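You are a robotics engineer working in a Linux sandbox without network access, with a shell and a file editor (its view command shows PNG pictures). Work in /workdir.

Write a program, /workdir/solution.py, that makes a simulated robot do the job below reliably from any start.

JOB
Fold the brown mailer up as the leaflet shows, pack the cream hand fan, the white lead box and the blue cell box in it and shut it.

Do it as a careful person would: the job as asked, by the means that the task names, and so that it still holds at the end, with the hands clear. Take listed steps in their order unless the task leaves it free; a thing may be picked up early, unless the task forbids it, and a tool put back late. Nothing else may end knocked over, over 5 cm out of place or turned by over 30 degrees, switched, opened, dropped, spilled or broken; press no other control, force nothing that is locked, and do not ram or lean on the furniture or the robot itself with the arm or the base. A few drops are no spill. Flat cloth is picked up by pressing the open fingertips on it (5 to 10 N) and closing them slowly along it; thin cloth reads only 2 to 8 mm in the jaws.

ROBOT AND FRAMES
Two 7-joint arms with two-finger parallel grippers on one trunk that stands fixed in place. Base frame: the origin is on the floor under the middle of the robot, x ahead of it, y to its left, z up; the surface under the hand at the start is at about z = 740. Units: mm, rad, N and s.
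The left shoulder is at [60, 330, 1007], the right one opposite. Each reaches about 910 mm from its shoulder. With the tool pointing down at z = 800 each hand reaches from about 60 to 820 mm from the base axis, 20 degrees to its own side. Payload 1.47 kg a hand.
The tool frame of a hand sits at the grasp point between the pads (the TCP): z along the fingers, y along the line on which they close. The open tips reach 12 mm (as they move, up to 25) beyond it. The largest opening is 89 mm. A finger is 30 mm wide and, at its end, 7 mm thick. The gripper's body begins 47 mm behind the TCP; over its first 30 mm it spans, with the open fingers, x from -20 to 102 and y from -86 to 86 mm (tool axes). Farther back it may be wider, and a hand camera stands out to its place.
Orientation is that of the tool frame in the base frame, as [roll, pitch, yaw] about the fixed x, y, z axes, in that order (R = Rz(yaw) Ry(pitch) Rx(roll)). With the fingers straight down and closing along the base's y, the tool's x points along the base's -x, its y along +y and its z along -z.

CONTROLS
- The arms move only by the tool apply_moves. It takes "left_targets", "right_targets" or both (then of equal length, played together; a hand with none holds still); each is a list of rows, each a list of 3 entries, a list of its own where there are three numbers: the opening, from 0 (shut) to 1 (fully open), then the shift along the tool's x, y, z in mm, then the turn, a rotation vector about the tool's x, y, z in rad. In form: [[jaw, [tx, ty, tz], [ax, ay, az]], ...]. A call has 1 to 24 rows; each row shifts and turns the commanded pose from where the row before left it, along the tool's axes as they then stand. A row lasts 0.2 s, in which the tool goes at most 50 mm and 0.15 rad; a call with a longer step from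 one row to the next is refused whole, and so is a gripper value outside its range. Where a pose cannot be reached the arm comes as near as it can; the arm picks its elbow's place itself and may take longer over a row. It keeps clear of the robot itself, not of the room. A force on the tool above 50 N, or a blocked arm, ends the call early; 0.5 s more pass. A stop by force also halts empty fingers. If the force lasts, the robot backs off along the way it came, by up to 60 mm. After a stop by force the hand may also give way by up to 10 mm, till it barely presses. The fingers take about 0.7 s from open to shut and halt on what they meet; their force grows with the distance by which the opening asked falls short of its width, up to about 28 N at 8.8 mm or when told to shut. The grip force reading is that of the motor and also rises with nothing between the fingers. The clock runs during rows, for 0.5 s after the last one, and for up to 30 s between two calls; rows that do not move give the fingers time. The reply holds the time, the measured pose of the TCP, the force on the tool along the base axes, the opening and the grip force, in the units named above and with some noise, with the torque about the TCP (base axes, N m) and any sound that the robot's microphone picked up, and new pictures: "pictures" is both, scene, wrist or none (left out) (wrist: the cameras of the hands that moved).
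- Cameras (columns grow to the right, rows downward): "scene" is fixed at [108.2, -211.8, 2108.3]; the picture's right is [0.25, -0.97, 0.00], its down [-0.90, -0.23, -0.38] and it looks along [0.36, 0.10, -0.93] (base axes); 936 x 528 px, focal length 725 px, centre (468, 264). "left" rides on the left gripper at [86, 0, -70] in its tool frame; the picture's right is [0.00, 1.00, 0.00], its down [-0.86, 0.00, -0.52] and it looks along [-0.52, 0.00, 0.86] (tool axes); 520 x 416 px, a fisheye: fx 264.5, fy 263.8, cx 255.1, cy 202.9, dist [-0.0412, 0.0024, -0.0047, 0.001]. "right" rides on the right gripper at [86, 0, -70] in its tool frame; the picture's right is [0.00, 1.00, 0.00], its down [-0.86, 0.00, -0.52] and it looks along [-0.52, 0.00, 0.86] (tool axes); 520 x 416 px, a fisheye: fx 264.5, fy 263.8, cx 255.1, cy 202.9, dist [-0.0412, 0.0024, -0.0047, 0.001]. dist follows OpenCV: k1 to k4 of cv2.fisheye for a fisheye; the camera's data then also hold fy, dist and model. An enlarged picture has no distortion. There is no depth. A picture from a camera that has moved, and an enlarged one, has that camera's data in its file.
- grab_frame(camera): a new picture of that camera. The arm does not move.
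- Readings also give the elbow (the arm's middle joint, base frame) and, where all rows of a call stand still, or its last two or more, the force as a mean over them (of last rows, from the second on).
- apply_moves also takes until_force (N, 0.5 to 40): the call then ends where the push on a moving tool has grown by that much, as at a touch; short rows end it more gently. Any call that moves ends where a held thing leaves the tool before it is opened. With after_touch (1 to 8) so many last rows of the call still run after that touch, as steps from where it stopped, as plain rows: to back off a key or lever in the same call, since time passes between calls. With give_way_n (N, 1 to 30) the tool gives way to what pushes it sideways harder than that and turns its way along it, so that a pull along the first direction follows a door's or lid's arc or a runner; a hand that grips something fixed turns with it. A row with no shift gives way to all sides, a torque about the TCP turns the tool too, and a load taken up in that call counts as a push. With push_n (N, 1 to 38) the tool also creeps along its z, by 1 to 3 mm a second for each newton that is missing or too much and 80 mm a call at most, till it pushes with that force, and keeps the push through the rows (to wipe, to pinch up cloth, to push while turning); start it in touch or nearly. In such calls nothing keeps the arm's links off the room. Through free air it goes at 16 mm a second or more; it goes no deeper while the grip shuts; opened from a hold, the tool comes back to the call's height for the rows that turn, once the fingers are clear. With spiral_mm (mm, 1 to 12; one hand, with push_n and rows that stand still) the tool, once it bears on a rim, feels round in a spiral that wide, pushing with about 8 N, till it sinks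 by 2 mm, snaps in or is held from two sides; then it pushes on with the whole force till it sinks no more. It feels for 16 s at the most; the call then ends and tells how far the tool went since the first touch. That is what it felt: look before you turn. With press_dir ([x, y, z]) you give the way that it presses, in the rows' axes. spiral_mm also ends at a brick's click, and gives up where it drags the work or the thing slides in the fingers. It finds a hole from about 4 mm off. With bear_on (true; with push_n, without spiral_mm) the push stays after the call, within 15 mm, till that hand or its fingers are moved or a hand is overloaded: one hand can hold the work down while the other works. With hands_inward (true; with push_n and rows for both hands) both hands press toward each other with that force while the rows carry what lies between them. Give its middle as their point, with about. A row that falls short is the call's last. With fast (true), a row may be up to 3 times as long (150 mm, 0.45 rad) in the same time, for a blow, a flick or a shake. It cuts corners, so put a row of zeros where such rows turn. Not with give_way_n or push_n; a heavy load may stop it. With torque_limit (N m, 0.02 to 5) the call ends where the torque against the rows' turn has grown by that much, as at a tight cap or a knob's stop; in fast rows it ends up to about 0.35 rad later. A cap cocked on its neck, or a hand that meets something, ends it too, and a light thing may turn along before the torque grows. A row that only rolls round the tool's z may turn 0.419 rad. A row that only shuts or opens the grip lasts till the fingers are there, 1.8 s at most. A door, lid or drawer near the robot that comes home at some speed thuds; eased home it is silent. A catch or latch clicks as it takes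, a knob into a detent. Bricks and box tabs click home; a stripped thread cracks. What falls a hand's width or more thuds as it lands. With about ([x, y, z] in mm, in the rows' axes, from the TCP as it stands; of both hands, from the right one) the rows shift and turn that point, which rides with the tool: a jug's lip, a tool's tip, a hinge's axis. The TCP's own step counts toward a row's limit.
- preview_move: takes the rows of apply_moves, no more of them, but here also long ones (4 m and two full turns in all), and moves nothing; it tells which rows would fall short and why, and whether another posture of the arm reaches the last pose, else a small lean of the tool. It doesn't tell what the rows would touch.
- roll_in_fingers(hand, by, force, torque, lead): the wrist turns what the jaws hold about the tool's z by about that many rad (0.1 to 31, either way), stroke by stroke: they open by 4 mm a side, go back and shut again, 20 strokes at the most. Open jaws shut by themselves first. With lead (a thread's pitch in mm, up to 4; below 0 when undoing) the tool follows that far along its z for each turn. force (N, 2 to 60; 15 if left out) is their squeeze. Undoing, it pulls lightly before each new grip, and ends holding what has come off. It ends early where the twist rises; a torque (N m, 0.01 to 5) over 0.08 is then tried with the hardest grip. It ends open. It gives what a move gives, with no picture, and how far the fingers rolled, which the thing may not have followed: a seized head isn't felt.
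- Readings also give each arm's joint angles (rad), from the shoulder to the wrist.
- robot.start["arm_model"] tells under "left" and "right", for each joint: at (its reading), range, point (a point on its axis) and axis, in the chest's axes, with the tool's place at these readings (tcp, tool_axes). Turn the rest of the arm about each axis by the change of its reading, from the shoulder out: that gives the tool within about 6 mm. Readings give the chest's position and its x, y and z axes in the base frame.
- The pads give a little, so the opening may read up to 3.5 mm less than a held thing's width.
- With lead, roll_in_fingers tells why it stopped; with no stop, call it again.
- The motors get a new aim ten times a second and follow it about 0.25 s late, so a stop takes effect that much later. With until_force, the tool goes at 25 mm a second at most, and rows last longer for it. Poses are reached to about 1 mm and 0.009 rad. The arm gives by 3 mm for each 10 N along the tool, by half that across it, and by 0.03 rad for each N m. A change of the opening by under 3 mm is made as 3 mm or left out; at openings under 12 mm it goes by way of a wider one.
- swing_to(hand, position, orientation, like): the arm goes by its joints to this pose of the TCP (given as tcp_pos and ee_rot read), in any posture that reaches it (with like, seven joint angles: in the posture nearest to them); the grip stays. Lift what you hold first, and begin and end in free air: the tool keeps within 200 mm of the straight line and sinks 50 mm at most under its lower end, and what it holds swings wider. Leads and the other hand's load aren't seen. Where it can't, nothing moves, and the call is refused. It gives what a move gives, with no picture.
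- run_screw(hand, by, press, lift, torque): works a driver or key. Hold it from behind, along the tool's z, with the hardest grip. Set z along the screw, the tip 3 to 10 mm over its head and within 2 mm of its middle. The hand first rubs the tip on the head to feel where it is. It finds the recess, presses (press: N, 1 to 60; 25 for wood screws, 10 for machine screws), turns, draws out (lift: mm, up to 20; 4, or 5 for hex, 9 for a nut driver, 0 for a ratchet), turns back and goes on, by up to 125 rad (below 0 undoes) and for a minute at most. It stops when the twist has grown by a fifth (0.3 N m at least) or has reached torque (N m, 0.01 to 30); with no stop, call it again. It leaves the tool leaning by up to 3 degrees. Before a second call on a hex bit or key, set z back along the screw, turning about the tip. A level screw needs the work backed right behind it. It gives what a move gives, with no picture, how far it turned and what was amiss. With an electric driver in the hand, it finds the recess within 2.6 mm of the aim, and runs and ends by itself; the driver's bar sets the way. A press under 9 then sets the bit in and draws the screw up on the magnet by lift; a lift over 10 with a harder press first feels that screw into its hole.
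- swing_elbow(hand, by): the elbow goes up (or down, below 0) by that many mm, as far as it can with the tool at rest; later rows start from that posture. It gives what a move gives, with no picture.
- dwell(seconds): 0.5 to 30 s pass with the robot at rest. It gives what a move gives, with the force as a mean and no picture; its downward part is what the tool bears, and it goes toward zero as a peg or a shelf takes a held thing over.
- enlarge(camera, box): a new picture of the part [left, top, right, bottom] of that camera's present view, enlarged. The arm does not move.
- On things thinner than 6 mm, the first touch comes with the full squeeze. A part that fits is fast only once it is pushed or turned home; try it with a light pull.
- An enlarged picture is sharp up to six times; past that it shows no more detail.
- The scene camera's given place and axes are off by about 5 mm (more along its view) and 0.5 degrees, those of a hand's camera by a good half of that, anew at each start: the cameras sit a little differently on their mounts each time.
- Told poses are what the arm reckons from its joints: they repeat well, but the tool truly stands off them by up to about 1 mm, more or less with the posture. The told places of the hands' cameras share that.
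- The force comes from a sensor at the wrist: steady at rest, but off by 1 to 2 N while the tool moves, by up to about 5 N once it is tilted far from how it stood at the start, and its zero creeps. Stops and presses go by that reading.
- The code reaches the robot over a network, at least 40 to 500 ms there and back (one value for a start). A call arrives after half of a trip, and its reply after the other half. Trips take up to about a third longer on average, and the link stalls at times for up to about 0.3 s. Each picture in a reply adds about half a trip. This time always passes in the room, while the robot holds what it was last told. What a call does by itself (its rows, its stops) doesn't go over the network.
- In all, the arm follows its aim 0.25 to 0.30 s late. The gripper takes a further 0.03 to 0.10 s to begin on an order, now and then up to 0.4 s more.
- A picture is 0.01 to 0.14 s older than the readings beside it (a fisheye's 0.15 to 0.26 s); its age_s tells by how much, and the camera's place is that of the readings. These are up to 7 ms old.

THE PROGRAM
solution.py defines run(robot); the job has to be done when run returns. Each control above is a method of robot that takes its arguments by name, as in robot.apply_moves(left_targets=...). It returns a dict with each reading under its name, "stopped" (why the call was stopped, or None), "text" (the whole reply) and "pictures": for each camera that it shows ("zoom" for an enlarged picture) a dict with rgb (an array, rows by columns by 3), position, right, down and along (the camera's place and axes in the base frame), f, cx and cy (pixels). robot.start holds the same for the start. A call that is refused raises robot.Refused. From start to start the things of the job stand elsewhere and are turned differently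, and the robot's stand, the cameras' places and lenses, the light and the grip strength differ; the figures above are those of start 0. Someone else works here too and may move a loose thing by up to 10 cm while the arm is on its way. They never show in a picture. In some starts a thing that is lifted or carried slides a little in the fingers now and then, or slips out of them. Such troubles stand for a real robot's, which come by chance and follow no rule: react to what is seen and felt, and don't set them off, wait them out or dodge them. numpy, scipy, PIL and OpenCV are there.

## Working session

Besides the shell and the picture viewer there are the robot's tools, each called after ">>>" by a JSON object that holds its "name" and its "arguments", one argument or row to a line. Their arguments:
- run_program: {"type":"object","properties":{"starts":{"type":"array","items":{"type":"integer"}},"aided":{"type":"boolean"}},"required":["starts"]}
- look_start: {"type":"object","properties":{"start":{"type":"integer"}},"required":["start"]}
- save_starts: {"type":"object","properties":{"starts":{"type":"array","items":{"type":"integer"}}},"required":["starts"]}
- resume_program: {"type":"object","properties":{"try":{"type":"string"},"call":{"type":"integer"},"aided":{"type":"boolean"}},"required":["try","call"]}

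Start 0 reads:
time: 0.0
left_tcp_pos: [462.2, 20.4, 976.3]
left_ee_rot: [-3.142, 0.0, -3.141]
left_contact_force: [0.0, 0.0, 0.0]
left_wrist_torque: [0.0, 0.0, 0.0]
left_finger_gap: 88.8
left_grasp_force: 0.0
left_joint angles: [0.387, 0.124, 0.283, 1.869, -0.037, 1.154, -2.459]
left_elbow: [135.1, 284.2, 1291.0]
right_tcp_pos: [439.6, -467.3, 1011.3]
right_ee_rot: [-3.141, 0.001, 3.142]
right_contact_force: [0.0, 0.0, 0.0]
right_wrist_torque: [0.0, 0.0, 0.0]
right_finger_gap: 88.8
right_grasp_force: 0.1
right_joint angles: [-1.227, -0.36, 0.771, 2.164, 0.262, 1.251, 2.567]
right_elbow: [72.0, -254.1, 1293.9]
chest position: [-0.0, -0.1, 1006.9]
chest axes: [[1.0, -0.0002, 0.0], [0.0002, 1.0, 0.0], [0.0, 0.0, 1.0]]
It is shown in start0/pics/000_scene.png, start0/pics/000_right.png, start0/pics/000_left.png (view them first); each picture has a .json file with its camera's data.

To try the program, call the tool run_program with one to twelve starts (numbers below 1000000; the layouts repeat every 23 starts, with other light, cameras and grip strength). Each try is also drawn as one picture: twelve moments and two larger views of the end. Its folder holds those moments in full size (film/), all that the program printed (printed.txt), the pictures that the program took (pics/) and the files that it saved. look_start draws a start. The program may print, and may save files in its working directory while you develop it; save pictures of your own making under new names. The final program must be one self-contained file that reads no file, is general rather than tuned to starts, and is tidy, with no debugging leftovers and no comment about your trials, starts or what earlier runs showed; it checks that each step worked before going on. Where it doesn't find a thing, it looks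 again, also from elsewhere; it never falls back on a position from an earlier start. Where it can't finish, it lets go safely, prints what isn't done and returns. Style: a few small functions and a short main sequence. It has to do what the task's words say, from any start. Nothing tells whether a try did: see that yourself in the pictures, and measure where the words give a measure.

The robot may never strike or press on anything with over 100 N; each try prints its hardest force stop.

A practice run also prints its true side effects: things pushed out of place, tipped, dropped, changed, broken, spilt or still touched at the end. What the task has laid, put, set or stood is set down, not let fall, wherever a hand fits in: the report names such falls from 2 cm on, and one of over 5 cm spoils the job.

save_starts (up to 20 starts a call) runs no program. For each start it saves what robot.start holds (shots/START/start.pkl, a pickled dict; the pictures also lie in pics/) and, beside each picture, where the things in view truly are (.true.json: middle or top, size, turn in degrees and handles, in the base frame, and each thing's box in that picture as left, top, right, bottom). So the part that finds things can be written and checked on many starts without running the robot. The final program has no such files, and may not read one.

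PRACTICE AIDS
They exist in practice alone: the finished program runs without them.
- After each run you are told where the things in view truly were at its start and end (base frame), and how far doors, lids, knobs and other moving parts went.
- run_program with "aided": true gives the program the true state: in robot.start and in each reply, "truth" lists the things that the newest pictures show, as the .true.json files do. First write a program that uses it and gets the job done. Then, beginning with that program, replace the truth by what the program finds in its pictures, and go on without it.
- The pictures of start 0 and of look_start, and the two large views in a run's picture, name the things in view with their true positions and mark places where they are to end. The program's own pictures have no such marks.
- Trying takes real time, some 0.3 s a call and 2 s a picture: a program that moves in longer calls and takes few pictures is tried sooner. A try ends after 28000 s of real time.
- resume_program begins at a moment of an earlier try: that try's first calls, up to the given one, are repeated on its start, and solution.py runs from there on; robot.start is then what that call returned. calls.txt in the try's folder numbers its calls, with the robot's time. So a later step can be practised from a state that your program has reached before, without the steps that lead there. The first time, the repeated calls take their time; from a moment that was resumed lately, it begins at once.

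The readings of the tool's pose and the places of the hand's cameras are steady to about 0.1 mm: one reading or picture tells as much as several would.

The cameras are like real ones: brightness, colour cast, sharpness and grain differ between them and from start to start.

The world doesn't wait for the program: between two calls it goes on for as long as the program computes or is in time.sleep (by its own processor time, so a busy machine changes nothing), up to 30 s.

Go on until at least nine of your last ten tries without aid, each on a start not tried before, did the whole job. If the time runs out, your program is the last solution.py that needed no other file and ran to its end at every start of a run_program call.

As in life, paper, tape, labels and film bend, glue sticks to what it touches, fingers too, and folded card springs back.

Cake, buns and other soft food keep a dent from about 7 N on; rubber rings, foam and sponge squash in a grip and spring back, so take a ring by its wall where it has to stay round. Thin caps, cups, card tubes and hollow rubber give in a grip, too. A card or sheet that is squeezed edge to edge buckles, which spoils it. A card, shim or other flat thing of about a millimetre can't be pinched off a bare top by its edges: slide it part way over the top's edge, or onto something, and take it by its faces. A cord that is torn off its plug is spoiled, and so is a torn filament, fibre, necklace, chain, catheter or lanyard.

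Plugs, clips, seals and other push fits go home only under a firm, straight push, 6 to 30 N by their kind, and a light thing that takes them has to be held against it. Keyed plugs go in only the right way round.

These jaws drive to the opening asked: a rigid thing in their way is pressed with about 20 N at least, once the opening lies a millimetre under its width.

```bash
cd /workdir; ls -laR . | head -50; cat start0/pics/*.json; nproc; free -g; python3 -c "import cv2, scipy, numpy; print(cv2.__version__, scipy.__version__, numpy.__version__)"
```

```text
.:
total 16
drwxr-xr-x  4 agent agent 4096 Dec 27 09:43 .
drwxr-xr-x 22 root  root  4096 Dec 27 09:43 ..
drwxr-xr-x  2 agent agent 4096 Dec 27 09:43 pics
drwxr-xr-x  3 agent agent 4096 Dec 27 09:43 start0

./pics:
total 8
drwxr-xr-x 2 agent agent 4096 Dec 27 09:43 .
drwxr-xr-x 4 agent agent 4096 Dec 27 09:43 ..

./start0:
total 12
drwxr-xr-x 3 agent agent 4096 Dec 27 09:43 .
drwxr-xr-x 4 agent agent 4096 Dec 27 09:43 ..
drwxr-xr-x 2 agent agent 4096 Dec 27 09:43 pics

./start0/pics:
total 1396
drwxr-xr-x 2 agent agent   4096 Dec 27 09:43 .
drwxr-xr-x 3 agent agent   4096 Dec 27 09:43 ..
-rw-r--r-- 1 agent agent    270 Jan  1  1970 000_left.json
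-rw-r--r-- 1 agent agent 335453 Jan  1  1970 000_left.png
-rw-r--r-- 1 agent agent    269 Jan  1  1970 000_right.json
-rw-r--r-- 1 agent agent 309077 Jan  1  1970 000_right.png
-rw-r--r-- 1 agent agent    196 Jan  1  1970 000_scene.json
-rw-r--r-- 1 agent agent 759947 Jan  1  1970 000_scene.png
{"position": [376.0, 20.8, 1046.4], "right": [0.0012, 1.0, -0.0011], "down": [0.8558, -0.0004, 0.5174], "along": [0.5174, -0.0016, -0.8558], "f": 264.5, "cx": 255.1, "cy": 202.9, "fy": 263.8, "dist": [-0.0412, 0.0024, -0.0047, 0.001], "model": "fisheye", "age_s": 0.188}{"position": [353.7, -467.4, 1081.2], "right": [0.0001, 1.0, -0.0007], "down": [0.855, 0.0002, 0.5188], "along": [0.5188, -0.0007, -0.855], "f": 264.5, "cx": 255.1, "cy": 202.9, "fy": 263.8, "dist": [-0.0412, 0.0024, -0.0047, 0.001], "model": "fisheye", "age_s": 0.179}{"position": [108.2, -211.8, 2108.3], "right": [0.2537, -0.9673, 0.0], "down": [-0.8961, -0.235, -0.3765], "along": [0.3642, 0.0955, -0.9264], "f": 725.3, "cx": 468.0, "cy": 264.0, "age_s": 0.015}2
               total        used        free      shared  buff/cache   available
Mem:               3           0           3           0           0           3
Swap:              0           0           0
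4.12.0 1.16.1 2.3.5
```

View /workdir/start0/pics/000_scene.png

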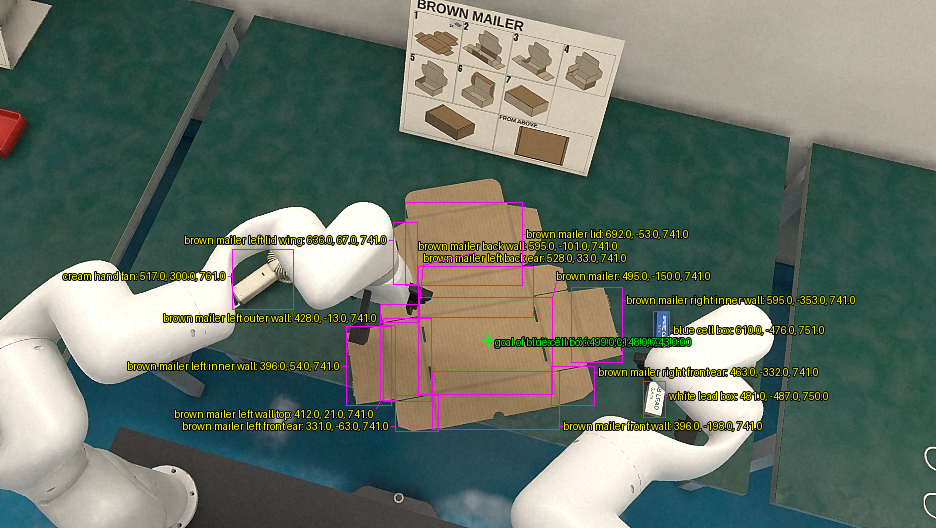

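View /workdir/start0/pics/000_right.png

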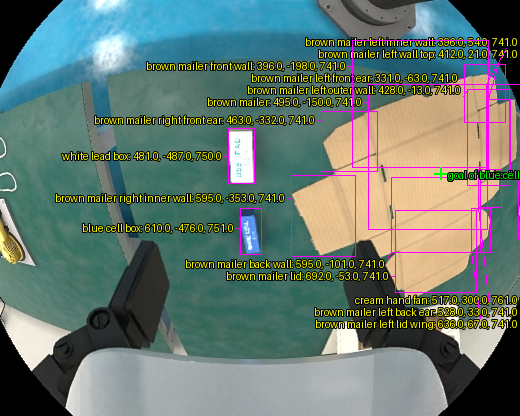

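View /workdir/start0/pics/000_left.png

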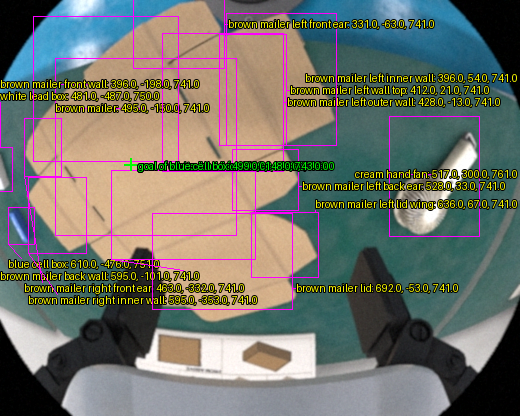

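>>> {"name": "save_starts", "arguments": {
  "starts": [0,1,2,3,4,5,6,7,8,9,10,11]
}}

```text
shots/0: start.pkl, pics/000_scene.true.json, pics/000_right.true.json, pics/000_left.true.json
shots/1: start.pkl, pics/000_scene.true.json, pics/000_right.true.json, pics/000_left.true.json
shots/2: start.pkl, pics/000_scene.true.json, pics/000_right.true.json, pics/000_left.true.json
shots/3: start.pkl, pics/000_scene.true.json, pics/000_right.true.json, pics/000_left.true.json
shots/4: start.pkl, pics/000_scene.true.json, pics/000_right.true.json, pics/000_left.true.json
shots/5: start.pkl, pics/000_scene.true.json, pics/000_right.true.json, pics/000_left.true.json
shots/6: start.pkl, pics/000_scene.true.json, pics/000_right.true.json, pics/000_left.true.json
shots/7: start.pkl, pics/000_scene.true.json, pics/000_right.true.json, pics/000_left.true.json
shots/8: start.pkl, pics/000_scene.true.json, pics/000_right.true.json, pics/000_left.true.json
shots/9: start.pkl, pics/000_scene.true.json, pics/000_right.true.json, pics/000_left.true.json
shots/10: start.pkl, pics/000_scene.true.json, pics/000_right.true.json, pics/000_left.true.json
shots/11: start.pkl, pics/000_scene.true.json, pics/000_right.true.json, pics/000_left.true.json
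```

```bash
cd /workdir; ls -R shots/0; python3 -c "
import json,pickle
for c in ['scene','left','right']:
    d=json.load(open(f'shots/0/pics/000_{c}.true.json'))
    print(c)
    if isinstance(d,dict):
        for k,v in d.items():
            if isinstance(v,list):
                for x in v: print('  ',x)
            else: print(k,v)
    else:
        for x in d: print('  ',x)
s=pickle.load(open('shots/0/start.pkl','rb'))
for k,v in s.items():
    if k!='pictures': print(k,':',v)
print({k:list(v.keys()) for k,v in s['pictures'].items()})
"
```

```text
shots/0:
pics
start.pkl

shots/0/pics:
000_left.json
000_left.png
000_left.true.json
000_right.json
000_right.png
000_right.true.json
000_scene.json
000_scene.png
000_scene.true.json
scene
time_s 0.0
   {'name': 'brown mailer', 'centre': [495.0, -150.0, 741.0], 'size': [236.0, 153.0, 3.0], 'yaw': -64.0, 'tilt': 0, 'foot_top_z': [740.0, 743.0], 'box': [418, 297, 552, 394]}
   {'name': 'cream hand fan', 'centre': [517.0, 300.0, 761.0], 'size': [92.0, 189.0, 42.0], 'yaw': -126.0, 'tilt': 4, 'foot_top_z': [733.0, 789.0], 'handles': [[488.0, 322.0, 756.0]], 'box': [232, 249, 293, 309]}
   {'name': 'brown mailer inside', 'top': [499.0, -148.0, 743.0], 'size': [192.0, 126.0], 'yaw': -64.0}
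   {'name': 'white lead box', 'centre': [481.0, -487.0, 750.0], 'size': [74.0, 30.0, 20.0], 'yaw': -179.0, 'tilt': 0, 'foot_top_z': [740.0, 760.0], 'box': [643, 381, 665, 417]}
   {'name': 'blue cell box', 'centre': [610.0, -476.0, 751.0], 'size': [74.0, 22.0, 22.0], 'yaw': -173.0, 'tilt': 0, 'foot_top_z': [740.0, 762.0], 'box': [653, 311, 669, 347]}
   {'name': 'brown mailer left outer wall', 'centre': [428.0, -13.0, 741.0], 'moves': 'turns', 'axis': [0.9, 0.44, 0.0], 'pivot': [443.0, -43.0, 741.0], 'now': 0.0, 'shut_open': [90.0, 0.0], 'box': [383, 318, 431, 401]}
   {'name': 'brown mailer left wall top', 'centre': [412.0, 21.0, 741.0], 'moves': 'turns', 'axis': [0.9, 0.44, 0.0], 'pivot': [413.0, 18.0, 741.0], 'now': 0.0, 'shut_open': [90.0, 0.0], 'box': [380, 325, 395, 400]}
   {'name': 'brown mailer left back ear', 'centre': [528.0, 33.0, 741.0], 'handles': [[511.0, 58.0, 741.0]], 'moves': 'turns', 'axis': [0.9, 0.44, 0.0], 'pivot': [545.0, 3.0, 741.0], 'now': 0.0, 'shut_open': [90.0, 0.0], 'box': [380, 304, 419, 322]}
   {'name': 'brown mailer left inner wall', 'centre': [396.0, 54.0, 741.0], 'handles': [[384.0, 77.0, 741.0]], 'moves': 'turns', 'axis': [0.9, 0.44, 0.0], 'pivot': [410.0, 24.0, 741.0], 'now': 0.0, 'shut_open': [90.0, 0.0], 'box': [346, 326, 391, 405]}
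   {'name': 'brown mailer left front ear', 'centre': [331.0, -63.0, 741.0], 'handles': [[322.0, -35.0, 741.0]], 'moves': 'turns', 'axis': [0.9, 0.44, 0.0], 'pivot': [345.0, -95.0, 741.0], 'now': -0.0, 'shut_open': [90.0, 0.0], 'box': [395, 395, 438, 431]}
   {'name': 'brown mailer back wall', 'centre': [595.0, -101.0, 741.0], 'moves': 'turns', 'axis': [0.44, -0.9, 0.0], 'pivot': [564.0, -116.0, 741.0], 'now': -0.0, 'shut_open': [90.0, 0.0], 'box': [418, 266, 533, 317]}
   {'name': 'brown mailer left lid wing', 'centre': [636.0, 67.0, 741.0], 'handles': [[640.0, 97.0, 741.0]], 'moves': 'turns', 'axis': [0.9, 0.44, 0.0], 'pivot': [644.0, 42.0, 741.0], 'now': 0.0, 'shut_open': [90.0, 0.0], 'box': [393, 222, 417, 284]}
   {'name': 'brown mailer right front ear', 'centre': [463.0, -332.0, 741.0], 'handles': [[479.0, -357.0, 741.0]], 'moves': 'turns', 'axis': [-0.9, -0.44, 0.0], 'pivot': [446.0, -302.0, 741.0], 'now': -0.0, 'shut_open': [90.0, 0.0], 'box': [551, 366, 594, 405]}
   {'name': 'brown mailer front wall', 'centre': [396.0, -198.0, 741.0], 'moves': 'turns', 'axis': [-0.44, 0.9, 0.0], 'pivot': [427.0, -183.0, 741.0], 'now': 0.0, 'shut_open': [90.0, 0.0], 'box': [432, 371, 559, 429]}
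   {'name': 'brown mailer right inner wall', 'centre': [595.0, -353.0, 741.0], 'handles': [[606.0, -376.0, 741.0]], 'moves': 'turns', 'axis': [-0.9, -0.44, 0.0], 'pivot': [580.0, -323.0, 741.0], 'now': 0.0, 'shut_open': [90.0, 0.0], 'box': [571, 287, 622, 362]}
   {'name': 'brown mailer lid', 'centre': [692.0, -53.0, 741.0], 'moves': 'turns', 'axis': [0.44, -0.9, 0.0], 'pivot': [625.0, -86.0, 741.0], 'now': -0.0, 'shut_open': [90.0, 0.0], 'box': [405, 202, 522, 285]}
left
time_s 0.0
   {'name': 'brown mailer', 'centre': [495.0, -150.0, 741.0], 'size': [236.0, 153.0, 3.0], 'yaw': -64.0, 'tilt': 0, 'foot_top_z': [740.0, 743.0], 'box': [55, 58, 236, 235]}
   {'name': 'cream hand fan', 'centre': [517.0, 300.0, 761.0], 'size': [92.0, 189.0, 42.0], 'yaw': -126.0, 'tilt': 4, 'foot_top_z': [733.0, 789.0], 'handles': [[488.0, 322.0, 756.0]], 'box': [389, 116, 479, 236]}
   {'name': 'brown mailer inside', 'top': [499.0, -148.0, 743.0], 'size': [192.0, 126.0], 'yaw': -64.0}
   {'name': 'white lead box', 'centre': [481.0, -487.0, 750.0], 'size': [74.0, 30.0, 20.0], 'yaw': -179.0, 'tilt': 0, 'foot_top_z': [740.0, 760.0], 'box': [-15, 147, 12, 191]}
   {'name': 'blue cell box', 'centre': [610.0, -476.0, 751.0], 'size': [74.0, 22.0, 22.0], 'yaw': -173.0, 'tilt': 0, 'foot_top_z': [740.0, 762.0], 'box': [8, 207, 34, 244]}
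   {'name': 'brown mailer left outer wall', 'centre': [428.0, -13.0, 741.0], 'moves': 'turns', 'axis': [0.9, 0.44, 0.0], 'pivot': [443.0, -43.0, 741.0], 'now': 0.0, 'shut_open': [90.0, 0.0], 'box': [162, 33, 283, 171]}
   {'name': 'brown mailer left wall top', 'centre': [412.0, 21.0, 741.0], 'moves': 'turns', 'axis': [0.9, 0.44, 0.0], 'pivot': [413.0, 18.0, 741.0], 'now': 0.0, 'shut_open': [90.0, 0.0], 'box': [219, 34, 286, 145]}
   {'name': 'brown mailer left back ear', 'centre': [528.0, 33.0, 741.0], 'handles': [[511.0, 58.0, 741.0]], 'moves': 'turns', 'axis': [0.9, 0.44, 0.0], 'pivot': [545.0, 3.0, 741.0], 'now': 0.0, 'shut_open': [90.0, 0.0], 'box': [232, 149, 298, 210]}
   {'name': 'brown mailer left inner wall', 'centre': [396.0, 54.0, 741.0], 'handles': [[384.0, 77.0, 741.0]], 'moves': 'turns', 'axis': [0.9, 0.44, 0.0], 'pivot': [410.0, 24.0, 741.0], 'now': 0.0, 'shut_open': [90.0, 0.0], 'box': [226, 13, 336, 145]}
   {'name': 'brown mailer left front ear', 'centre': [331.0, -63.0, 741.0], 'handles': [[322.0, -35.0, 741.0]], 'moves': 'turns', 'axis': [0.9, 0.44, 0.0], 'pivot': [345.0, -95.0, 741.0], 'now': -0.0, 'shut_open': [90.0, 0.0], 'box': [133, -1, 224, 68]}
   {'name': 'brown mailer back wall', 'centre': [595.0, -101.0, 741.0], 'moves': 'turns', 'axis': [0.44, -0.9, 0.0], 'pivot': [564.0, -116.0, 741.0], 'now': -0.0, 'shut_open': [90.0, 0.0], 'box': [111, 170, 255, 259]}
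   {'name': 'brown mailer left lid wing', 'centre': [636.0, 67.0, 741.0], 'handles': [[640.0, 97.0, 741.0]], 'moves': 'turns', 'axis': [0.9, 0.44, 0.0], 'pivot': [644.0, 42.0, 741.0], 'now': 0.0, 'shut_open': [90.0, 0.0], 'box': [251, 212, 318, 277]}
   {'name': 'brown mailer right front ear', 'centre': [463.0, -332.0, 741.0], 'handles': [[479.0, -357.0, 741.0]], 'moves': 'turns', 'axis': [-0.9, -0.44, 0.0], 'pivot': [446.0, -302.0, 741.0], 'now': -0.0, 'shut_open': [90.0, 0.0], 'box': [24, 118, 61, 176]}
   {'name': 'brown mailer front wall', 'centre': [396.0, -198.0, 741.0], 'moves': 'turns', 'axis': [-0.44, 0.9, 0.0], 'pivot': [427.0, -183.0, 741.0], 'now': 0.0, 'shut_open': [90.0, 0.0], 'box': [33, 16, 178, 161]}
   {'name': 'brown mailer right inner wall', 'centre': [595.0, -353.0, 741.0], 'handles': [[606.0, -376.0, 741.0]], 'moves': 'turns', 'axis': [-0.9, -0.44, 0.0], 'pivot': [580.0, -323.0, 741.0], 'now': 0.0, 'shut_open': [90.0, 0.0], 'box': [28, 177, 86, 253]}
   {'name': 'brown mailer lid', 'centre': [692.0, -53.0, 741.0], 'moves': 'turns', 'axis': [0.44, -0.9, 0.0], 'pivot': [625.0, -86.0, 741.0], 'now': -0.0, 'shut_open': [90.0, 0.0], 'box': [152, 213, 292, 309]}
right
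time_s 0.0
   {'name': 'brown mailer', 'centre': [495.0, -150.0, 741.0], 'size': [236.0, 153.0, 3.0], 'yaw': -64.0, 'tilt': 0, 'foot_top_z': [740.0, 743.0], 'box': [368, 84, 487, 229]}
   {'name': 'cream hand fan', 'centre': [517.0, 300.0, 761.0], 'size': [92.0, 189.0, 42.0], 'yaw': -126.0, 'tilt': 4, 'foot_top_z': [733.0, 789.0], 'handles': [[488.0, 322.0, 756.0]], 'box': [518, 176, 538, 221]}
   {'name': 'brown mailer inside', 'top': [499.0, -148.0, 743.0], 'size': [192.0, 126.0], 'yaw': -64.0}
   {'name': 'white lead box', 'centre': [481.0, -487.0, 750.0], 'size': [74.0, 30.0, 20.0], 'yaw': -179.0, 'tilt': 0, 'foot_top_z': [740.0, 760.0], 'box': [228, 128, 254, 183]}
   {'name': 'blue cell box', 'centre': [610.0, -476.0, 751.0], 'size': [74.0, 22.0, 22.0], 'yaw': -173.0, 'tilt': 0, 'foot_top_z': [740.0, 762.0], 'box': [240, 208, 261, 254]}
   {'name': 'brown mailer left outer wall', 'centre': [428.0, -13.0, 741.0], 'moves': 'turns', 'axis': [0.9, 0.44, 0.0], 'pivot': [443.0, -43.0, 741.0], 'now': 0.0, 'shut_open': [90.0, 0.0], 'box': [467, 89, 509, 185]}
   {'name': 'brown mailer left wall top', 'centre': [412.0, 21.0, 741.0], 'moves': 'turns', 'axis': [0.9, 0.44, 0.0], 'pivot': [413.0, 18.0, 741.0], 'now': 0.0, 'shut_open': [90.0, 0.0], 'box': [488, 99, 510, 172]}
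   {'name': 'brown mailer left back ear', 'centre': [528.0, 33.0, 741.0], 'handles': [[511.0, 58.0, 741.0]], 'moves': 'turns', 'axis': [0.9, 0.44, 0.0], 'pivot': [545.0, 3.0, 741.0], 'now': 0.0, 'shut_open': [90.0, 0.0], 'box': [478, 169, 501, 207]}
   {'name': 'brown mailer left inner wall', 'centre': [396.0, 54.0, 741.0], 'handles': [[384.0, 77.0, 741.0]], 'moves': 'turns', 'axis': [0.9, 0.44, 0.0], 'pivot': [410.0, 24.0, 741.0], 'now': 0.0, 'shut_open': [90.0, 0.0], 'box': [486, 84, 527, 173]}
   {'name': 'brown mailer left front ear', 'centre': [331.0, -63.0, 741.0], 'handles': [[322.0, -35.0, 741.0]], 'moves': 'turns', 'axis': [0.9, 0.44, 0.0], 'pivot': [345.0, -95.0, 741.0], 'now': -0.0, 'shut_open': [90.0, 0.0], 'box': [464, 64, 505, 122]}
   {'name': 'brown mailer back wall', 'centre': [595.0, -101.0, 741.0], 'moves': 'turns', 'axis': [0.44, -0.9, 0.0], 'pivot': [564.0, -116.0, 741.0], 'now': -0.0, 'shut_open': [90.0, 0.0], 'box': [391, 177, 480, 252]}
   {'name': 'brown mailer left lid wing', 'centre': [636.0, 67.0, 741.0], 'handles': [[640.0, 97.0, 741.0]], 'moves': 'turns', 'axis': [0.9, 0.44, 0.0], 'pivot': [644.0, 42.0, 741.0], 'now': 0.0, 'shut_open': [90.0, 0.0], 'box': [471, 208, 490, 252]}
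   {'name': 'brown mailer right front ear', 'centre': [463.0, -332.0, 741.0], 'handles': [[479.0, -357.0, 741.0]], 'moves': 'turns', 'axis': [-0.9, -0.44, 0.0], 'pivot': [446.0, -302.0, 741.0], 'now': -0.0, 'shut_open': [90.0, 0.0], 'box': [321, 111, 377, 171]}
   {'name': 'brown mailer front wall', 'centre': [396.0, -198.0, 741.0], 'moves': 'turns', 'axis': [-0.44, 0.9, 0.0], 'pivot': [427.0, -183.0, 741.0], 'now': 0.0, 'shut_open': [90.0, 0.0], 'box': [352, 40, 488, 167]}
   {'name': 'brown mailer right inner wall', 'centre': [595.0, -353.0, 741.0], 'handles': [[606.0, -376.0, 741.0]], 'moves': 'turns', 'axis': [-0.9, -0.44, 0.0], 'pivot': [580.0, -323.0, 741.0], 'now': 0.0, 'shut_open': [90.0, 0.0], 'box': [291, 175, 355, 256]}
   {'name': 'brown mailer lid', 'centre': [692.0, -53.0, 741.0], 'moves': 'turns', 'axis': [0.44, -0.9, 0.0], 'pivot': [625.0, -86.0, 741.0], 'now': -0.0, 'shut_open': [90.0, 0.0], 'box': [395, 210, 476, 292]}
stopped : None
text : time: 0.0
left_tcp_pos: [462.2, 20.4, 976.3]
left_ee_rot: [-3.142, 0.0, -3.141]
left_contact_force: [0.0, 0.0, 0.0]
left_wrist_torque: [0.0, 0.0, 0.0]
left_finger_gap: 88.8
left_grasp_force: 0.0
left_joint angles: [0.387, 0.124, 0.283, 1.869, -0.037, 1.154, -2.459]
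left_elbow: [135.1, 284.2, 1291.0]
right_tcp_pos: [439.6, -467.3, 1011.3]
right_ee_rot: [-3.141, 0.001, 3.142]
right_contact_force: [0.0, 0.0, 0.0]
right_wrist_torque: [0.0, 0.0, 0.0]
right_finger_gap: 88.8
right_grasp_force: 0.1
right_joint angles: [-1.227, -0.36, 0.771, 2.164, 0.262, 1.251, 2.567]
right_elbow: [72.0, -254.1, 1293.9]
chest position: [-0.0, -0.1, 1006.9]
chest axes: [[1.0, -0.0002, 0.0], [0.0002, 1.0, 0.0], [0.0, 0.0, 1.0]]
time : 0.0
left_tcp_pos : [462.2, 20.4, 976.3]
left_ee_rot : [-3.142, 0.0, -3.141]
left_contact_force : [0.0, 0.0, 0.0]
left_wrist_torque : [0.0, 0.0, 0.0]
left_finger_gap : 88.8
left_grasp_force : 0.0
left_joint angles : [0.387, 0.124, 0.283, 1.869, -0.037, 1.154, -2.459]
left_elbow : [135.1, 284.2, 1291.0]
right_tcp_pos : [439.6, -467.3, 1011.3]
right_ee_rot : [-3.141, 0.001, 3.142]
right_contact_force : [0.0, 0.0, 0.0]
right_wrist_torque : [0.0, 0.0, 0.0]
right_finger_gap : 88.8
right_grasp_force : 0.1
right_joint angles : [-1.227, -0.36, 0.771, 2.164, 0.262, 1.251, 2.567]
right_elbow : [72.0, -254.1, 1293.9]
chest position : [-0.0, -0.1, 1006.9]
chest axes : [[1.0, -0.0002, 0.0], [0.0002, 1.0, 0.0], [0.0, 0.0, 1.0]]
arm_model : {'left': {'at': [0.38799, 0.12462, 0.28222, 1.8696, -0.03718, 1.15279, -2.45865], 'range': [[-3.05433, 3.05433], [-2.02458, 2.05949], [-3.05433, 3.05433], [-0.05236, 3.15905], [-3.05433, 3.05433], [-1.65806, 3.10669], [-3.05433, 3.05433]], 'point': [[60.0, 330.0, 0.0], [60.0, 330.0, 0.0], [93.7, 316.2, 290.7], [134.5, 283.8, 284.5], [403.4, 68.5, 216.1], [403.4, 68.5, 216.1], [462.3, 20.5, 119.1]], 'axis': [[0.0, 0.0, -1.0], [0.3783, 0.9257, 0.0], [-0.1151, 0.047, -0.9922], [0.6191, 0.7845, -0.0346], [-0.7085, 0.577, 0.4062], [0.6313, 0.7756, -0.0006], [0.0007, 0.0002, 1.0]], 'slides': [False, False, False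, False, False, False, False], 'tcp': [462.2, 20.5, -30.7], 'tool_axes': [[-1.0, 0.0002, 0.0007], [0.0002, 1.0, -0.0002], [-0.0007, -0.0002, -1.0]]}, 'right': {'at': [-1.22766, -0.35971, 0.77178, 2.16368, 0.2625, 1.2507, 2.56773], 'range': [[-3.05433, 3.05433], [-2.02458, 2.05949], [-3.05433, 3.05433], [-0.05236, 3.15905], [-3.05433, 3.05433], [-1.65806, 3.10669], [-3.05433, 3.05433]], 'point': [[60.0, -330.0, 0.0], [60.0, -330.0, 0.0], [25.3, -232.9, 274.3], [71.6, -253.7, 287.5], [375.5, -425.9, 251.1], [375.5, -425.9, 251.1], [439.5, -467.1, 154.2]], 'axis': [[0.0, 0.0, 1.0], [0.9417, 0.3364, 0.0], [-0.1184, 0.3314, 0.936], [0.4553, 0.8558, -0.2454], [0.798, -0.5146, -0.3138], [0.5422, 0.8403, 0.0009], [0.0013, 0.0003, -1.0]], 'slides': [False, False, False, False, False, False, False], 'tcp': [439.7, -467.0, 4.4], 'tool_axes': [[-1.0, -0.0009, -0.0013], [-0.0009, 1.0, 0.0003], [0.0013, 0.0003, -1.0]]}}
{'scene': ['position', 'right', 'down', 'along', 'f', 'cx', 'cy', 'age_s', 'rgb'], 'right': ['position', 'right', 'down', 'along', 'f', 'cx', 'cy', 'fy', 'dist', 'model', 'age_s', 'rgb'], 'left': ['position', 'right', 'down', 'along', 'f', 'cx', 'cy', 'fy', 'dist', 'model', 'age_s', 'rgb']}
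```

>>> {"name": "save_starts", "arguments": {
  "starts": [12,13,14,15,16,17,18,19,20,21,22]
}}

```text
shots/12: start.pkl, pics/000_scene.true.json, pics/000_right.true.json, pics/000_left.true.json
shots/13: start.pkl, pics/000_scene.true.json, pics/000_right.true.json, pics/000_left.true.json
shots/14: start.pkl, pics/000_scene.true.json, pics/000_right.true.json, pics/000_left.true.json
shots/15: start.pkl, pics/000_scene.true.json, pics/000_right.true.json, pics/000_left.true.json
shots/16: start.pkl, pics/000_scene.true.json, pics/000_right.true.json, pics/000_left.true.json
shots/17: start.pkl, pics/000_scene.true.json, pics/000_right.true.json, pics/000_left.true.json
shots/18: start.pkl, pics/000_scene.true.json, pics/000_right.true.json, pics/000_left.true.json
shots/19: start.pkl, pics/000_scene.true.json, pics/000_right.true.json, pics/000_left.true.json
shots/20: start.pkl, pics/000_scene.true.json, pics/000_right.true.json, pics/000_left.true.json
shots/21: start.pkl, pics/000_scene.true.json, pics/000_right.true.json, pics/000_left.true.json
shots/22: start.pkl, pics/000_scene.true.json, pics/000_right.true.json, pics/000_left.true.json
```

```bash
cd /workdir; mkdir -p dev; python3 -c "
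import json,pickle,numpy as np,cv2
ims=[]
for s in range(23):
    seen={}
    for c in ['scene','left','right']:
        d=json.load(open(f'shots/{s}/pics/000_{c}.true.json'))
        k=[k for k,v in d.items() if isinstance(v,list)][0]
        for x in d[k]: seen[x['name']]=x
    st=pickle.load(open(f'shots/{s}/start.pkl','rb'))
    print(s, st['left_tcp_pos'], st['right_tcp_pos'], st['chest position'], np.round(st['pictures']['scene']['position']))
    for n,x in seen.items():
        if 'moves' not in x: print('    ',n,x.get('centre',x.get('top')),x['size'],x['yaw'],x.get('tilt'),x.get('foot_top_z'),x.get('handles'))
    ims.append(st['pictures']['scene']['rgb'])
for k in range(4):
    sub=ims[k*6:k*6+6]
    while len(sub)<6: sub.append(np.zeros_like(ims[0]))
    M=np.vstack([np.hstack(sub[i*2:i*2+2]) for i in range(3)])
    cv2.imwrite(f'dev/scenes{k}.png',M[:,:,::-1])
"
```

```text
0 [462.2, 20.4, 976.3] [439.6, -467.3, 1011.3] [-0.0, -0.1, 1006.9] [ 108. -212. 2108.]
     brown mailer [495.0, -150.0, 741.0] [236.0, 153.0, 3.0] -64.0 0 [740.0, 743.0] None
     cream hand fan [517.0, 300.0, 761.0] [92.0, 189.0, 42.0] -126.0 4 [733.0, 789.0] [[488.0, 322.0, 756.0]]
     brown mailer inside [499.0, -148.0, 743.0] [192.0, 126.0] -64.0 None None None
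     white lead box [481.0, -487.0, 750.0] [74.0, 30.0, 20.0] -179.0 0 [740.0, 760.0] None
     blue cell box [610.0, -476.0, 751.0] [74.0, 22.0, 22.0] -173.0 0 [740.0, 762.0] None
1 [430.3, 171.3, 1063.2] [442.8, -134.5, 1035.1] [0.1, -0.2, 1007.1] [ 114.  -44. 2190.]
     brown mailer [350.0, 66.0, 741.0] [236.0, 153.0, 3.0] -97.0 0 [740.0, 743.0] None
     cream hand fan [414.0, 423.0, 761.0] [92.0, 189.0, 42.0] -58.0 4 [733.0, 789.0] [[383.0, 404.0, 756.0]]
     brown mailer inside [354.0, 66.0, 743.0] [192.0, 126.0] -97.0 None None None
     white lead box [612.0, -282.0, 750.0] [74.0, 30.0, 20.0] -119.0 0 [740.0, 760.0] None
     blue cell box [356.0, -295.0, 751.0] [74.0, 22.0, 22.0] -147.0 0 [740.0, 762.0] None
2 [429.3, 172.4, 1044.7] [423.8, -188.0, 1013.4] [0.1, -0.2, 1007.0] [ 262. -306. 2160.]
     brown mailer [479.0, -7.0, 741.0] [236.0, 153.0, 3.0] -65.0 0 [740.0, 743.0] None
     cream hand fan [599.0, 348.0, 761.0] [92.0, 189.0, 42.0] -94.0 4 [733.0, 789.0] [[563.0, 351.0, 756.0]]
     brown mailer inside [483.0, -6.0, 743.0] [192.0, 126.0] -65.0 None None None
     white lead box [365.0, -250.0, 750.0] [74.0, 30.0, 20.0] -66.0 0 [740.0, 760.0] None
     blue cell box [475.0, -414.0, 751.0] [74.0, 22.0, 22.0] -85.0 0 [740.0, 762.0] None
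3 [440.4, 142.6, 987.1] [417.4, -199.9, 1035.3] [0.1, 0.1, 1007.1] [ 414.  -26. 1805.]
     brown mailer [428.0, -12.0, 741.0] [236.0, 153.0, 3.0] -78.0 0 [740.0, 743.0] None
     cream hand fan [591.0, 342.0, 761.0] [92.0, 189.0, 42.0] -105.0 4 [733.0, 789.0] [[555.0, 351.0, 756.0]]
     brown mailer inside [432.0, -11.0, 743.0] [192.0, 126.0] -78.0 None None None
     white lead box [666.0, -202.0, 750.0] [74.0, 30.0, 20.0] 45.0 0 [740.0, 760.0] None
     blue cell box [502.0, -318.0, 751.0] [74.0, 22.0, 22.0] -153.0 0 [740.0, 762.0] None
4 [425.1, 182.5, 1022.1] [441.9, -139.2, 989.3] [0.0, -0.1, 1007.1] [ 278.  216. 2165.]
     brown mailer [452.0, 93.0, 741.0] [236.0, 153.0, 3.0] -78.0 0 [740.0, 743.0] None
     cream hand fan [442.0, 408.0, 761.0] [92.0, 189.0, 42.0] -61.0 4 [733.0, 789.0] [[410.0, 391.0, 756.0]]
     brown mailer inside [456.0, 94.0, 743.0] [192.0, 126.0] -78.0 None None None
     white lead box [655.0, -174.0, 750.0] [74.0, 30.0, 20.0] -120.0 0 [740.0, 760.0] None
     blue cell box [485.0, -258.0, 751.0] [74.0, 22.0, 22.0] -162.0 0 [740.0, 762.0] None
5 [415.0, 204.9, 1049.7] [412.3, -210.5, 1044.2] [-0.0, -0.1, 1007.2] [ 450.   -8. 1797.]
     brown mailer [514.0, 52.0, 741.0] [236.0, 153.0, 3.0] -69.0 0 [740.0, 743.0] None
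     cream hand fan [646.0, 377.0, 761.0] [92.0, 189.0, 42.0] -78.0 4 [733.0, 789.0] [[610.0, 370.0, 756.0]]
     brown mailer inside [518.0, 54.0, 743.0] [192.0, 126.0] -69.0 None None None
     white lead box [451.0, -251.0, 750.0] [74.0, 30.0, 20.0] 117.0 0 [740.0, 760.0] None
     blue cell box [658.0, -346.0, 751.0] [74.0, 22.0, 22.0] -169.0 0 [740.0, 762.0] None
6 [449.4, 111.6, 978.0] [419.7, -195.5, 1075.2] [-0.2, -0.0, 1007.0] [ 540.  -96. 1780.]
     brown mailer [530.0, -21.0, 741.0] [236.0, 153.0, 3.0] -84.0 0 [740.0, 743.0] None
     cream hand fan [668.0, 297.0, 761.0] [92.0, 189.0, 42.0] -102.0 4 [733.0, 789.0] [[632.0, 304.0, 756.0]]
     brown mailer inside [534.0, -20.0, 743.0] [192.0, 126.0] -84.0 None None None
     white lead box [662.0, -371.0, 750.0] [74.0, 30.0, 20.0] 111.0 0 [740.0, 760.0] None
     blue cell box [692.0, -220.0, 751.0] [74.0, 22.0, 22.0] -122.0 0 [740.0, 762.0] None
7 [469.2, 283.8, 1025.4] [446.4, -122.8, 1038.9] [0.1, 0.0, 1007.1] [ 459. -127. 1774.]
     brown mailer [495.0, 70.0, 741.0] [236.0, 153.0, 3.0] -87.0 0 [740.0, 743.0] None
     cream hand fan [539.0, 416.0, 761.0] [92.0, 189.0, 42.0] -115.0 4 [733.0, 789.0] [[506.0, 432.0, 756.0]]
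     brown mailer inside [499.0, 70.0, 743.0] [192.0, 126.0] -87.0 None None None
     white lead box [433.0, -248.0, 750.0] [74.0, 30.0, 20.0] 146.0 0 [740.0, 760.0] None
     blue cell box [538.0, -222.0, 751.0] [74.0, 22.0, 22.0] -4.0 0 [740.0, 762.0] None
8 [390.9, 26.3, 1081.5] [271.0, -670.5, 972.0] [0.0, -0.1, 1007.1] [ 426. -427. 1921.]
     brown mailer [519.0, -93.0, 741.0] [236.0, 153.0, 3.0] -119.0 0 [740.0, 743.0] None
     cream hand fan [526.0, 274.0, 761.0] [92.0, 189.0, 42.0] -70.0 4 [733.0, 789.0] [[492.0, 261.0, 756.0]]
     brown mailer inside [523.0, -95.0, 743.0] [192.0, 126.0] -119.0 None None None
     white lead box [515.0, -429.0, 750.0] [74.0, 30.0, 20.0] -136.0 0 [740.0, 760.0] None
     blue cell box [635.0, -452.0, 751.0] [74.0, 22.0, 22.0] -173.0 0 [740.0, 762.0] None
9 [412.7, 210.2, 1078.2] [443.2, -134.5, 1023.0] [0.0, 0.0, 1007.0] [ 441.  -13. 1756.]
     brown mailer [416.0, 52.0, 741.0] [236.0, 153.0, 3.0] -85.0 0 [740.0, 743.0] None
     cream hand fan [602.0, 395.0, 761.0] [92.0, 189.0, 42.0] -81.0 4 [733.0, 789.0] [[566.0, 389.0, 756.0]]
     brown mailer inside [420.0, 52.0, 743.0] [192.0, 126.0] -85.0 None None None
     white lead box [567.0, -196.0, 750.0] [74.0, 30.0, 20.0] -133.0 0 [740.0, 760.0] None
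     blue cell box [682.0, -169.0, 751.0] [74.0, 22.0, 22.0] -70.0 0 [740.0, 762.0] None
10 [445.4, 125.4, 989.9] [537.7, -220.0, 995.4] [-0.0, -0.1, 1007.1] [ 246.  -79. 1888.]
     brown mailer [378.0, 1.0, 741.0] [236.0, 153.0, 3.0] -82.0 0 [740.0, 743.0] None
     cream hand fan [364.0, 380.0, 761.0] [92.0, 189.0, 42.0] -123.0 4 [733.0, 789.0] [[334.0, 400.0, 756.0]]
     brown mailer inside [382.0, 1.0, 743.0] [192.0, 126.0] -82.0 None None None
     white lead box [549.0, -243.0, 750.0] [74.0, 30.0, 20.0] -88.0 0 [740.0, 760.0] None
     blue cell box [289.0, -343.0, 751.0] [74.0, 22.0, 22.0] 120.0 0 [740.0, 762.0] None
11 [453.0, 95.5, 1011.9] [388.7, -251.5, 1062.2] [-0.1, 0.0, 1007.0] [ 377. -198. 1760.]
     brown mailer [477.0, -23.0, 741.0] [236.0, 153.0, 3.0] -93.0 0 [740.0, 743.0] None
     cream hand fan [625.0, 345.0, 761.0] [92.0, 189.0, 42.0] -114.0 4 [733.0, 789.0] [[592.0, 360.0, 756.0]]
     brown mailer inside [481.0, -23.0, 743.0] [192.0, 126.0] -93.0 None None None
     white lead box [497.0, -381.0, 750.0] [74.0, 30.0, 20.0] 171.0 0 [740.0, 760.0] None
     blue cell box [651.0, -290.0, 751.0] [74.0, 22.0, 22.0] 18.0 0 [740.0, 762.0] None
12 [440.5, 141.9, 998.9] [462.4, -281.2, 1028.3] [-0.0, 0.0, 1007.1] [ 427. -145. 1819.]
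     brown mailer [484.0, 29.0, 741.0] [236.0, 153.0, 3.0] -114.0 0 [740.0, 743.0] None
     cream hand fan [530.0, 337.0, 761.0] [92.0, 189.0, 42.0] -97.0 4 [733.0, 789.0] [[494.0, 341.0, 756.0]]
     brown mailer inside [488.0, 27.0, 743.0] [192.0, 126.0] -114.0 None None None
     white lead box [371.0, -357.0, 750.0] [74.0, 30.0, 20.0] 51.0 0 [740.0, 760.0] None
     blue cell box [511.0, -378.0, 751.0] [74.0, 22.0, 22.0] 177.0 0 [740.0, 762.0] None
13 [486.6, 109.5, 1003.1] [438.8, -316.3, 1024.4] [0.1, 0.1, 1006.9] [ 510. -112. 1793.]
     brown mailer [508.0, -63.0, 741.0] [236.0, 153.0, 3.0] -86.0 0 [740.0, 743.0] None
     cream hand fan [608.0, 305.0, 761.0] [92.0, 189.0, 42.0] -69.0 4 [733.0, 789.0] [[574.0, 292.0, 756.0]]
     brown mailer inside [512.0, -62.0, 743.0] [192.0, 126.0] -86.0 None None None
     white lead box [643.0, -390.0, 750.0] [74.0, 30.0, 20.0] -64.0 0 [740.0, 760.0] None
     blue cell box [718.0, -297.0, 751.0] [74.0, 22.0, 22.0] -61.0 0 [740.0, 762.0] None
14 [577.2, 219.6, 974.2] [429.8, -171.9, 1025.3] [0.0, -0.1, 1006.9] [ 420. -160. 1803.]
     brown mailer [525.0, 75.0, 741.0] [236.0, 153.0, 3.0] -99.0 0 [740.0, 743.0] None
     cream hand fan [598.0, 381.0, 761.0] [92.0, 189.0, 42.0] -110.0 4 [733.0, 789.0] [[564.0, 393.0, 756.0]]
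     brown mailer inside [529.0, 74.0, 743.0] [192.0, 126.0] -99.0 None None None
     white lead box [481.0, -382.0, 750.0] [74.0, 30.0, 20.0] 59.0 0 [740.0, 760.0] None
     blue cell box [460.0, -279.0, 751.0] [74.0, 22.0, 22.0] -57.0 0 [740.0, 762.0] None
15 [435.1, 243.8, 1008.4] [444.7, -128.4, 1033.8] [0.0, 0.2, 1006.9] [ 325.   22. 1794.]
     brown mailer [504.0, 82.0, 741.0] [236.0, 153.0, 3.0] -60.0 0 [740.0, 743.0] None
     cream hand fan [625.0, 415.0, 761.0] [92.0, 189.0, 42.0] -80.0 4 [733.0, 789.0] [[589.0, 408.0, 756.0]]
     brown mailer inside [507.0, 84.0, 743.0] [192.0, 126.0] -60.0 None None None
     white lead box [623.0, -355.0, 750.0] [74.0, 30.0, 20.0] 81.0 0 [740.0, 760.0] None
     blue cell box [631.0, -221.0, 751.0] [74.0, 22.0, 22.0] 114.0 0 [740.0, 762.0] None
16 [408.8, 217.1, 1026.9] [428.3, -175.0, 1036.1] [-0.1, -0.0, 1007.1] [ 389. -242. 1808.]
     brown mailer [440.0, 95.0, 741.0] [236.0, 153.0, 3.0] -102.0 0 [740.0, 743.0] None
     cream hand fan [562.0, 361.0, 761.0] [92.0, 189.0, 42.0] -107.0 4 [733.0, 789.0] [[527.0, 372.0, 756.0]]
     brown mailer inside [444.0, 94.0, 743.0] [192.0, 126.0] -102.0 None None None
     white lead box [523.0, -210.0, 750.0] [74.0, 30.0, 20.0] -137.0 0 [740.0, 760.0] None
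     blue cell box [418.0, -308.0, 751.0] [74.0, 22.0, 22.0] -57.0 0 [740.0, 762.0] None
17 [424.3, 184.6, 1074.4] [411.7, -211.3, 1051.3] [-0.0, -0.0, 1007.0] [ 418. -139. 1790.]
     brown mailer [493.0, 33.0, 741.0] [236.0, 153.0, 3.0] -98.0 0 [740.0, 743.0] None
     cream hand fan [606.0, 447.0, 761.0] [92.0, 189.0, 42.0] -129.0 4 [733.0, 789.0] [[577.0, 470.0, 756.0]]
     brown mailer inside [497.0, 32.0, 743.0] [192.0, 126.0] -98.0 None None None
     white lead box [469.0, -301.0, 750.0] [74.0, 30.0, 20.0] 133.0 0 [740.0, 760.0] None
     blue cell box [625.0, -226.0, 751.0] [74.0, 22.0, 22.0] 153.0 0 [740.0, 762.0] None
18 [338.8, 452.9, 989.1] [458.2, 65.0, 1031.4] [0.1, -0.0, 1007.0] [ 200.  594. 1796.]
     brown mailer [424.0, 477.0, 741.0] [236.0, 153.0, 3.0] -25.0 0 [740.0, 743.0] None
     cream hand fan [313.0, 741.0, 761.0] [92.0, 189.0, 42.0] -75.0 4 [733.0, 789.0] [[278.0, 732.0, 756.0]]
     brown mailer inside [425.0, 480.0, 743.0] [192.0, 126.0] -25.0 None None None
     white lead box [576.0, 190.0, 750.0] [74.0, 30.0, 20.0] 52.0 0 [740.0, 760.0] None
     blue cell box [709.0, 331.0, 751.0] [74.0, 22.0, 22.0] 60.0 0 [740.0, 762.0] None
19 [494.1, 77.4, 990.2] [424.7, -364.7, 1056.2] [0.0, 0.0, 1006.9] [ 293.  -92. 1793.]
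     brown mailer [505.0, -117.0, 741.0] [236.0, 153.0, 3.0] -77.0 0 [740.0, 743.0] None
     cream hand fan [553.0, 300.0, 761.0] [92.0, 189.0, 42.0] -57.0 4 [733.0, 789.0] [[522.0, 281.0, 756.0]]
     brown mailer inside [509.0, -116.0, 743.0] [192.0, 126.0] -77.0 None None None
     white lead box [466.0, -455.0, 750.0] [74.0, 30.0, 20.0] 144.0 0 [740.0, 760.0] None
     blue cell box [762.0, -303.0, 751.0] [74.0, 22.0, 22.0] -65.0 0 [740.0, 762.0] None
20 [381.0, 90.2, 1065.4] [414.2, -206.3, 1081.2] [0.1, -0.0, 1007.0] [ 350.  -47. 1836.]
     brown mailer [421.0, -23.0, 741.0] [236.0, 153.0, 3.0] -101.0 0 [740.0, 743.0] None
     cream hand fan [519.0, 374.0, 761.0] [92.0, 189.0, 42.0] -126.0 4 [733.0, 789.0] [[489.0, 395.0, 756.0]]
     brown mailer inside [425.0, -23.0, 743.0] [192.0, 126.0] -101.0 None None None
     white lead box [361.0, -387.0, 750.0] [74.0, 30.0, 20.0] -10.0 0 [740.0, 760.0] None
     blue cell box [617.0, -298.0, 751.0] [74.0, 22.0, 22.0] -32.0 0 [740.0, 762.0] None
21 [374.0, 115.8, 1074.9] [530.9, -327.2, 977.9] [0.1, 0.1, 1007.0] [ 423.  -79. 1805.]
     brown mailer [450.0, 19.0, 741.0] [236.0, 153.0, 3.0] -84.0 0 [740.0, 743.0] None
     cream hand fan [582.0, 312.0, 761.0] [92.0, 189.0, 42.0] -103.0 4 [733.0, 789.0] [[547.0, 320.0, 756.0]]
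     brown mailer inside [454.0, 19.0, 743.0] [192.0, 126.0] -84.0 None None None
     white lead box [530.0, -434.0, 750.0] [74.0, 30.0, 20.0] 23.0 0 [740.0, 760.0] None
     blue cell box [555.0, -294.0, 751.0] [74.0, 22.0, 22.0] 134.0 0 [740.0, 762.0] None
22 [378.8, 266.0, 1081.5] [376.6, -106.6, 1069.2] [0.1, -0.0, 1007.0] [ 403.  -66. 1793.]
     brown mailer [473.0, 145.0, 741.0] [236.0, 153.0, 3.0] -72.0 0 [740.0, 743.0] None
     cream hand fan [453.0, 448.0, 761.0] [92.0, 189.0, 42.0] -65.0 4 [733.0, 789.0] [[420.0, 433.0, 756.0]]
     brown mailer inside [476.0, 146.0, 743.0] [192.0, 126.0] -72.0 None None None
     white lead box [426.0, -208.0, 750.0] [74.0, 30.0, 20.0] -107.0 0 [740.0, 760.0] None
     blue cell box [635.0, -188.0, 751.0] [74.0, 22.0, 22.0] -41.0 0 [740.0, 762.0] None
```

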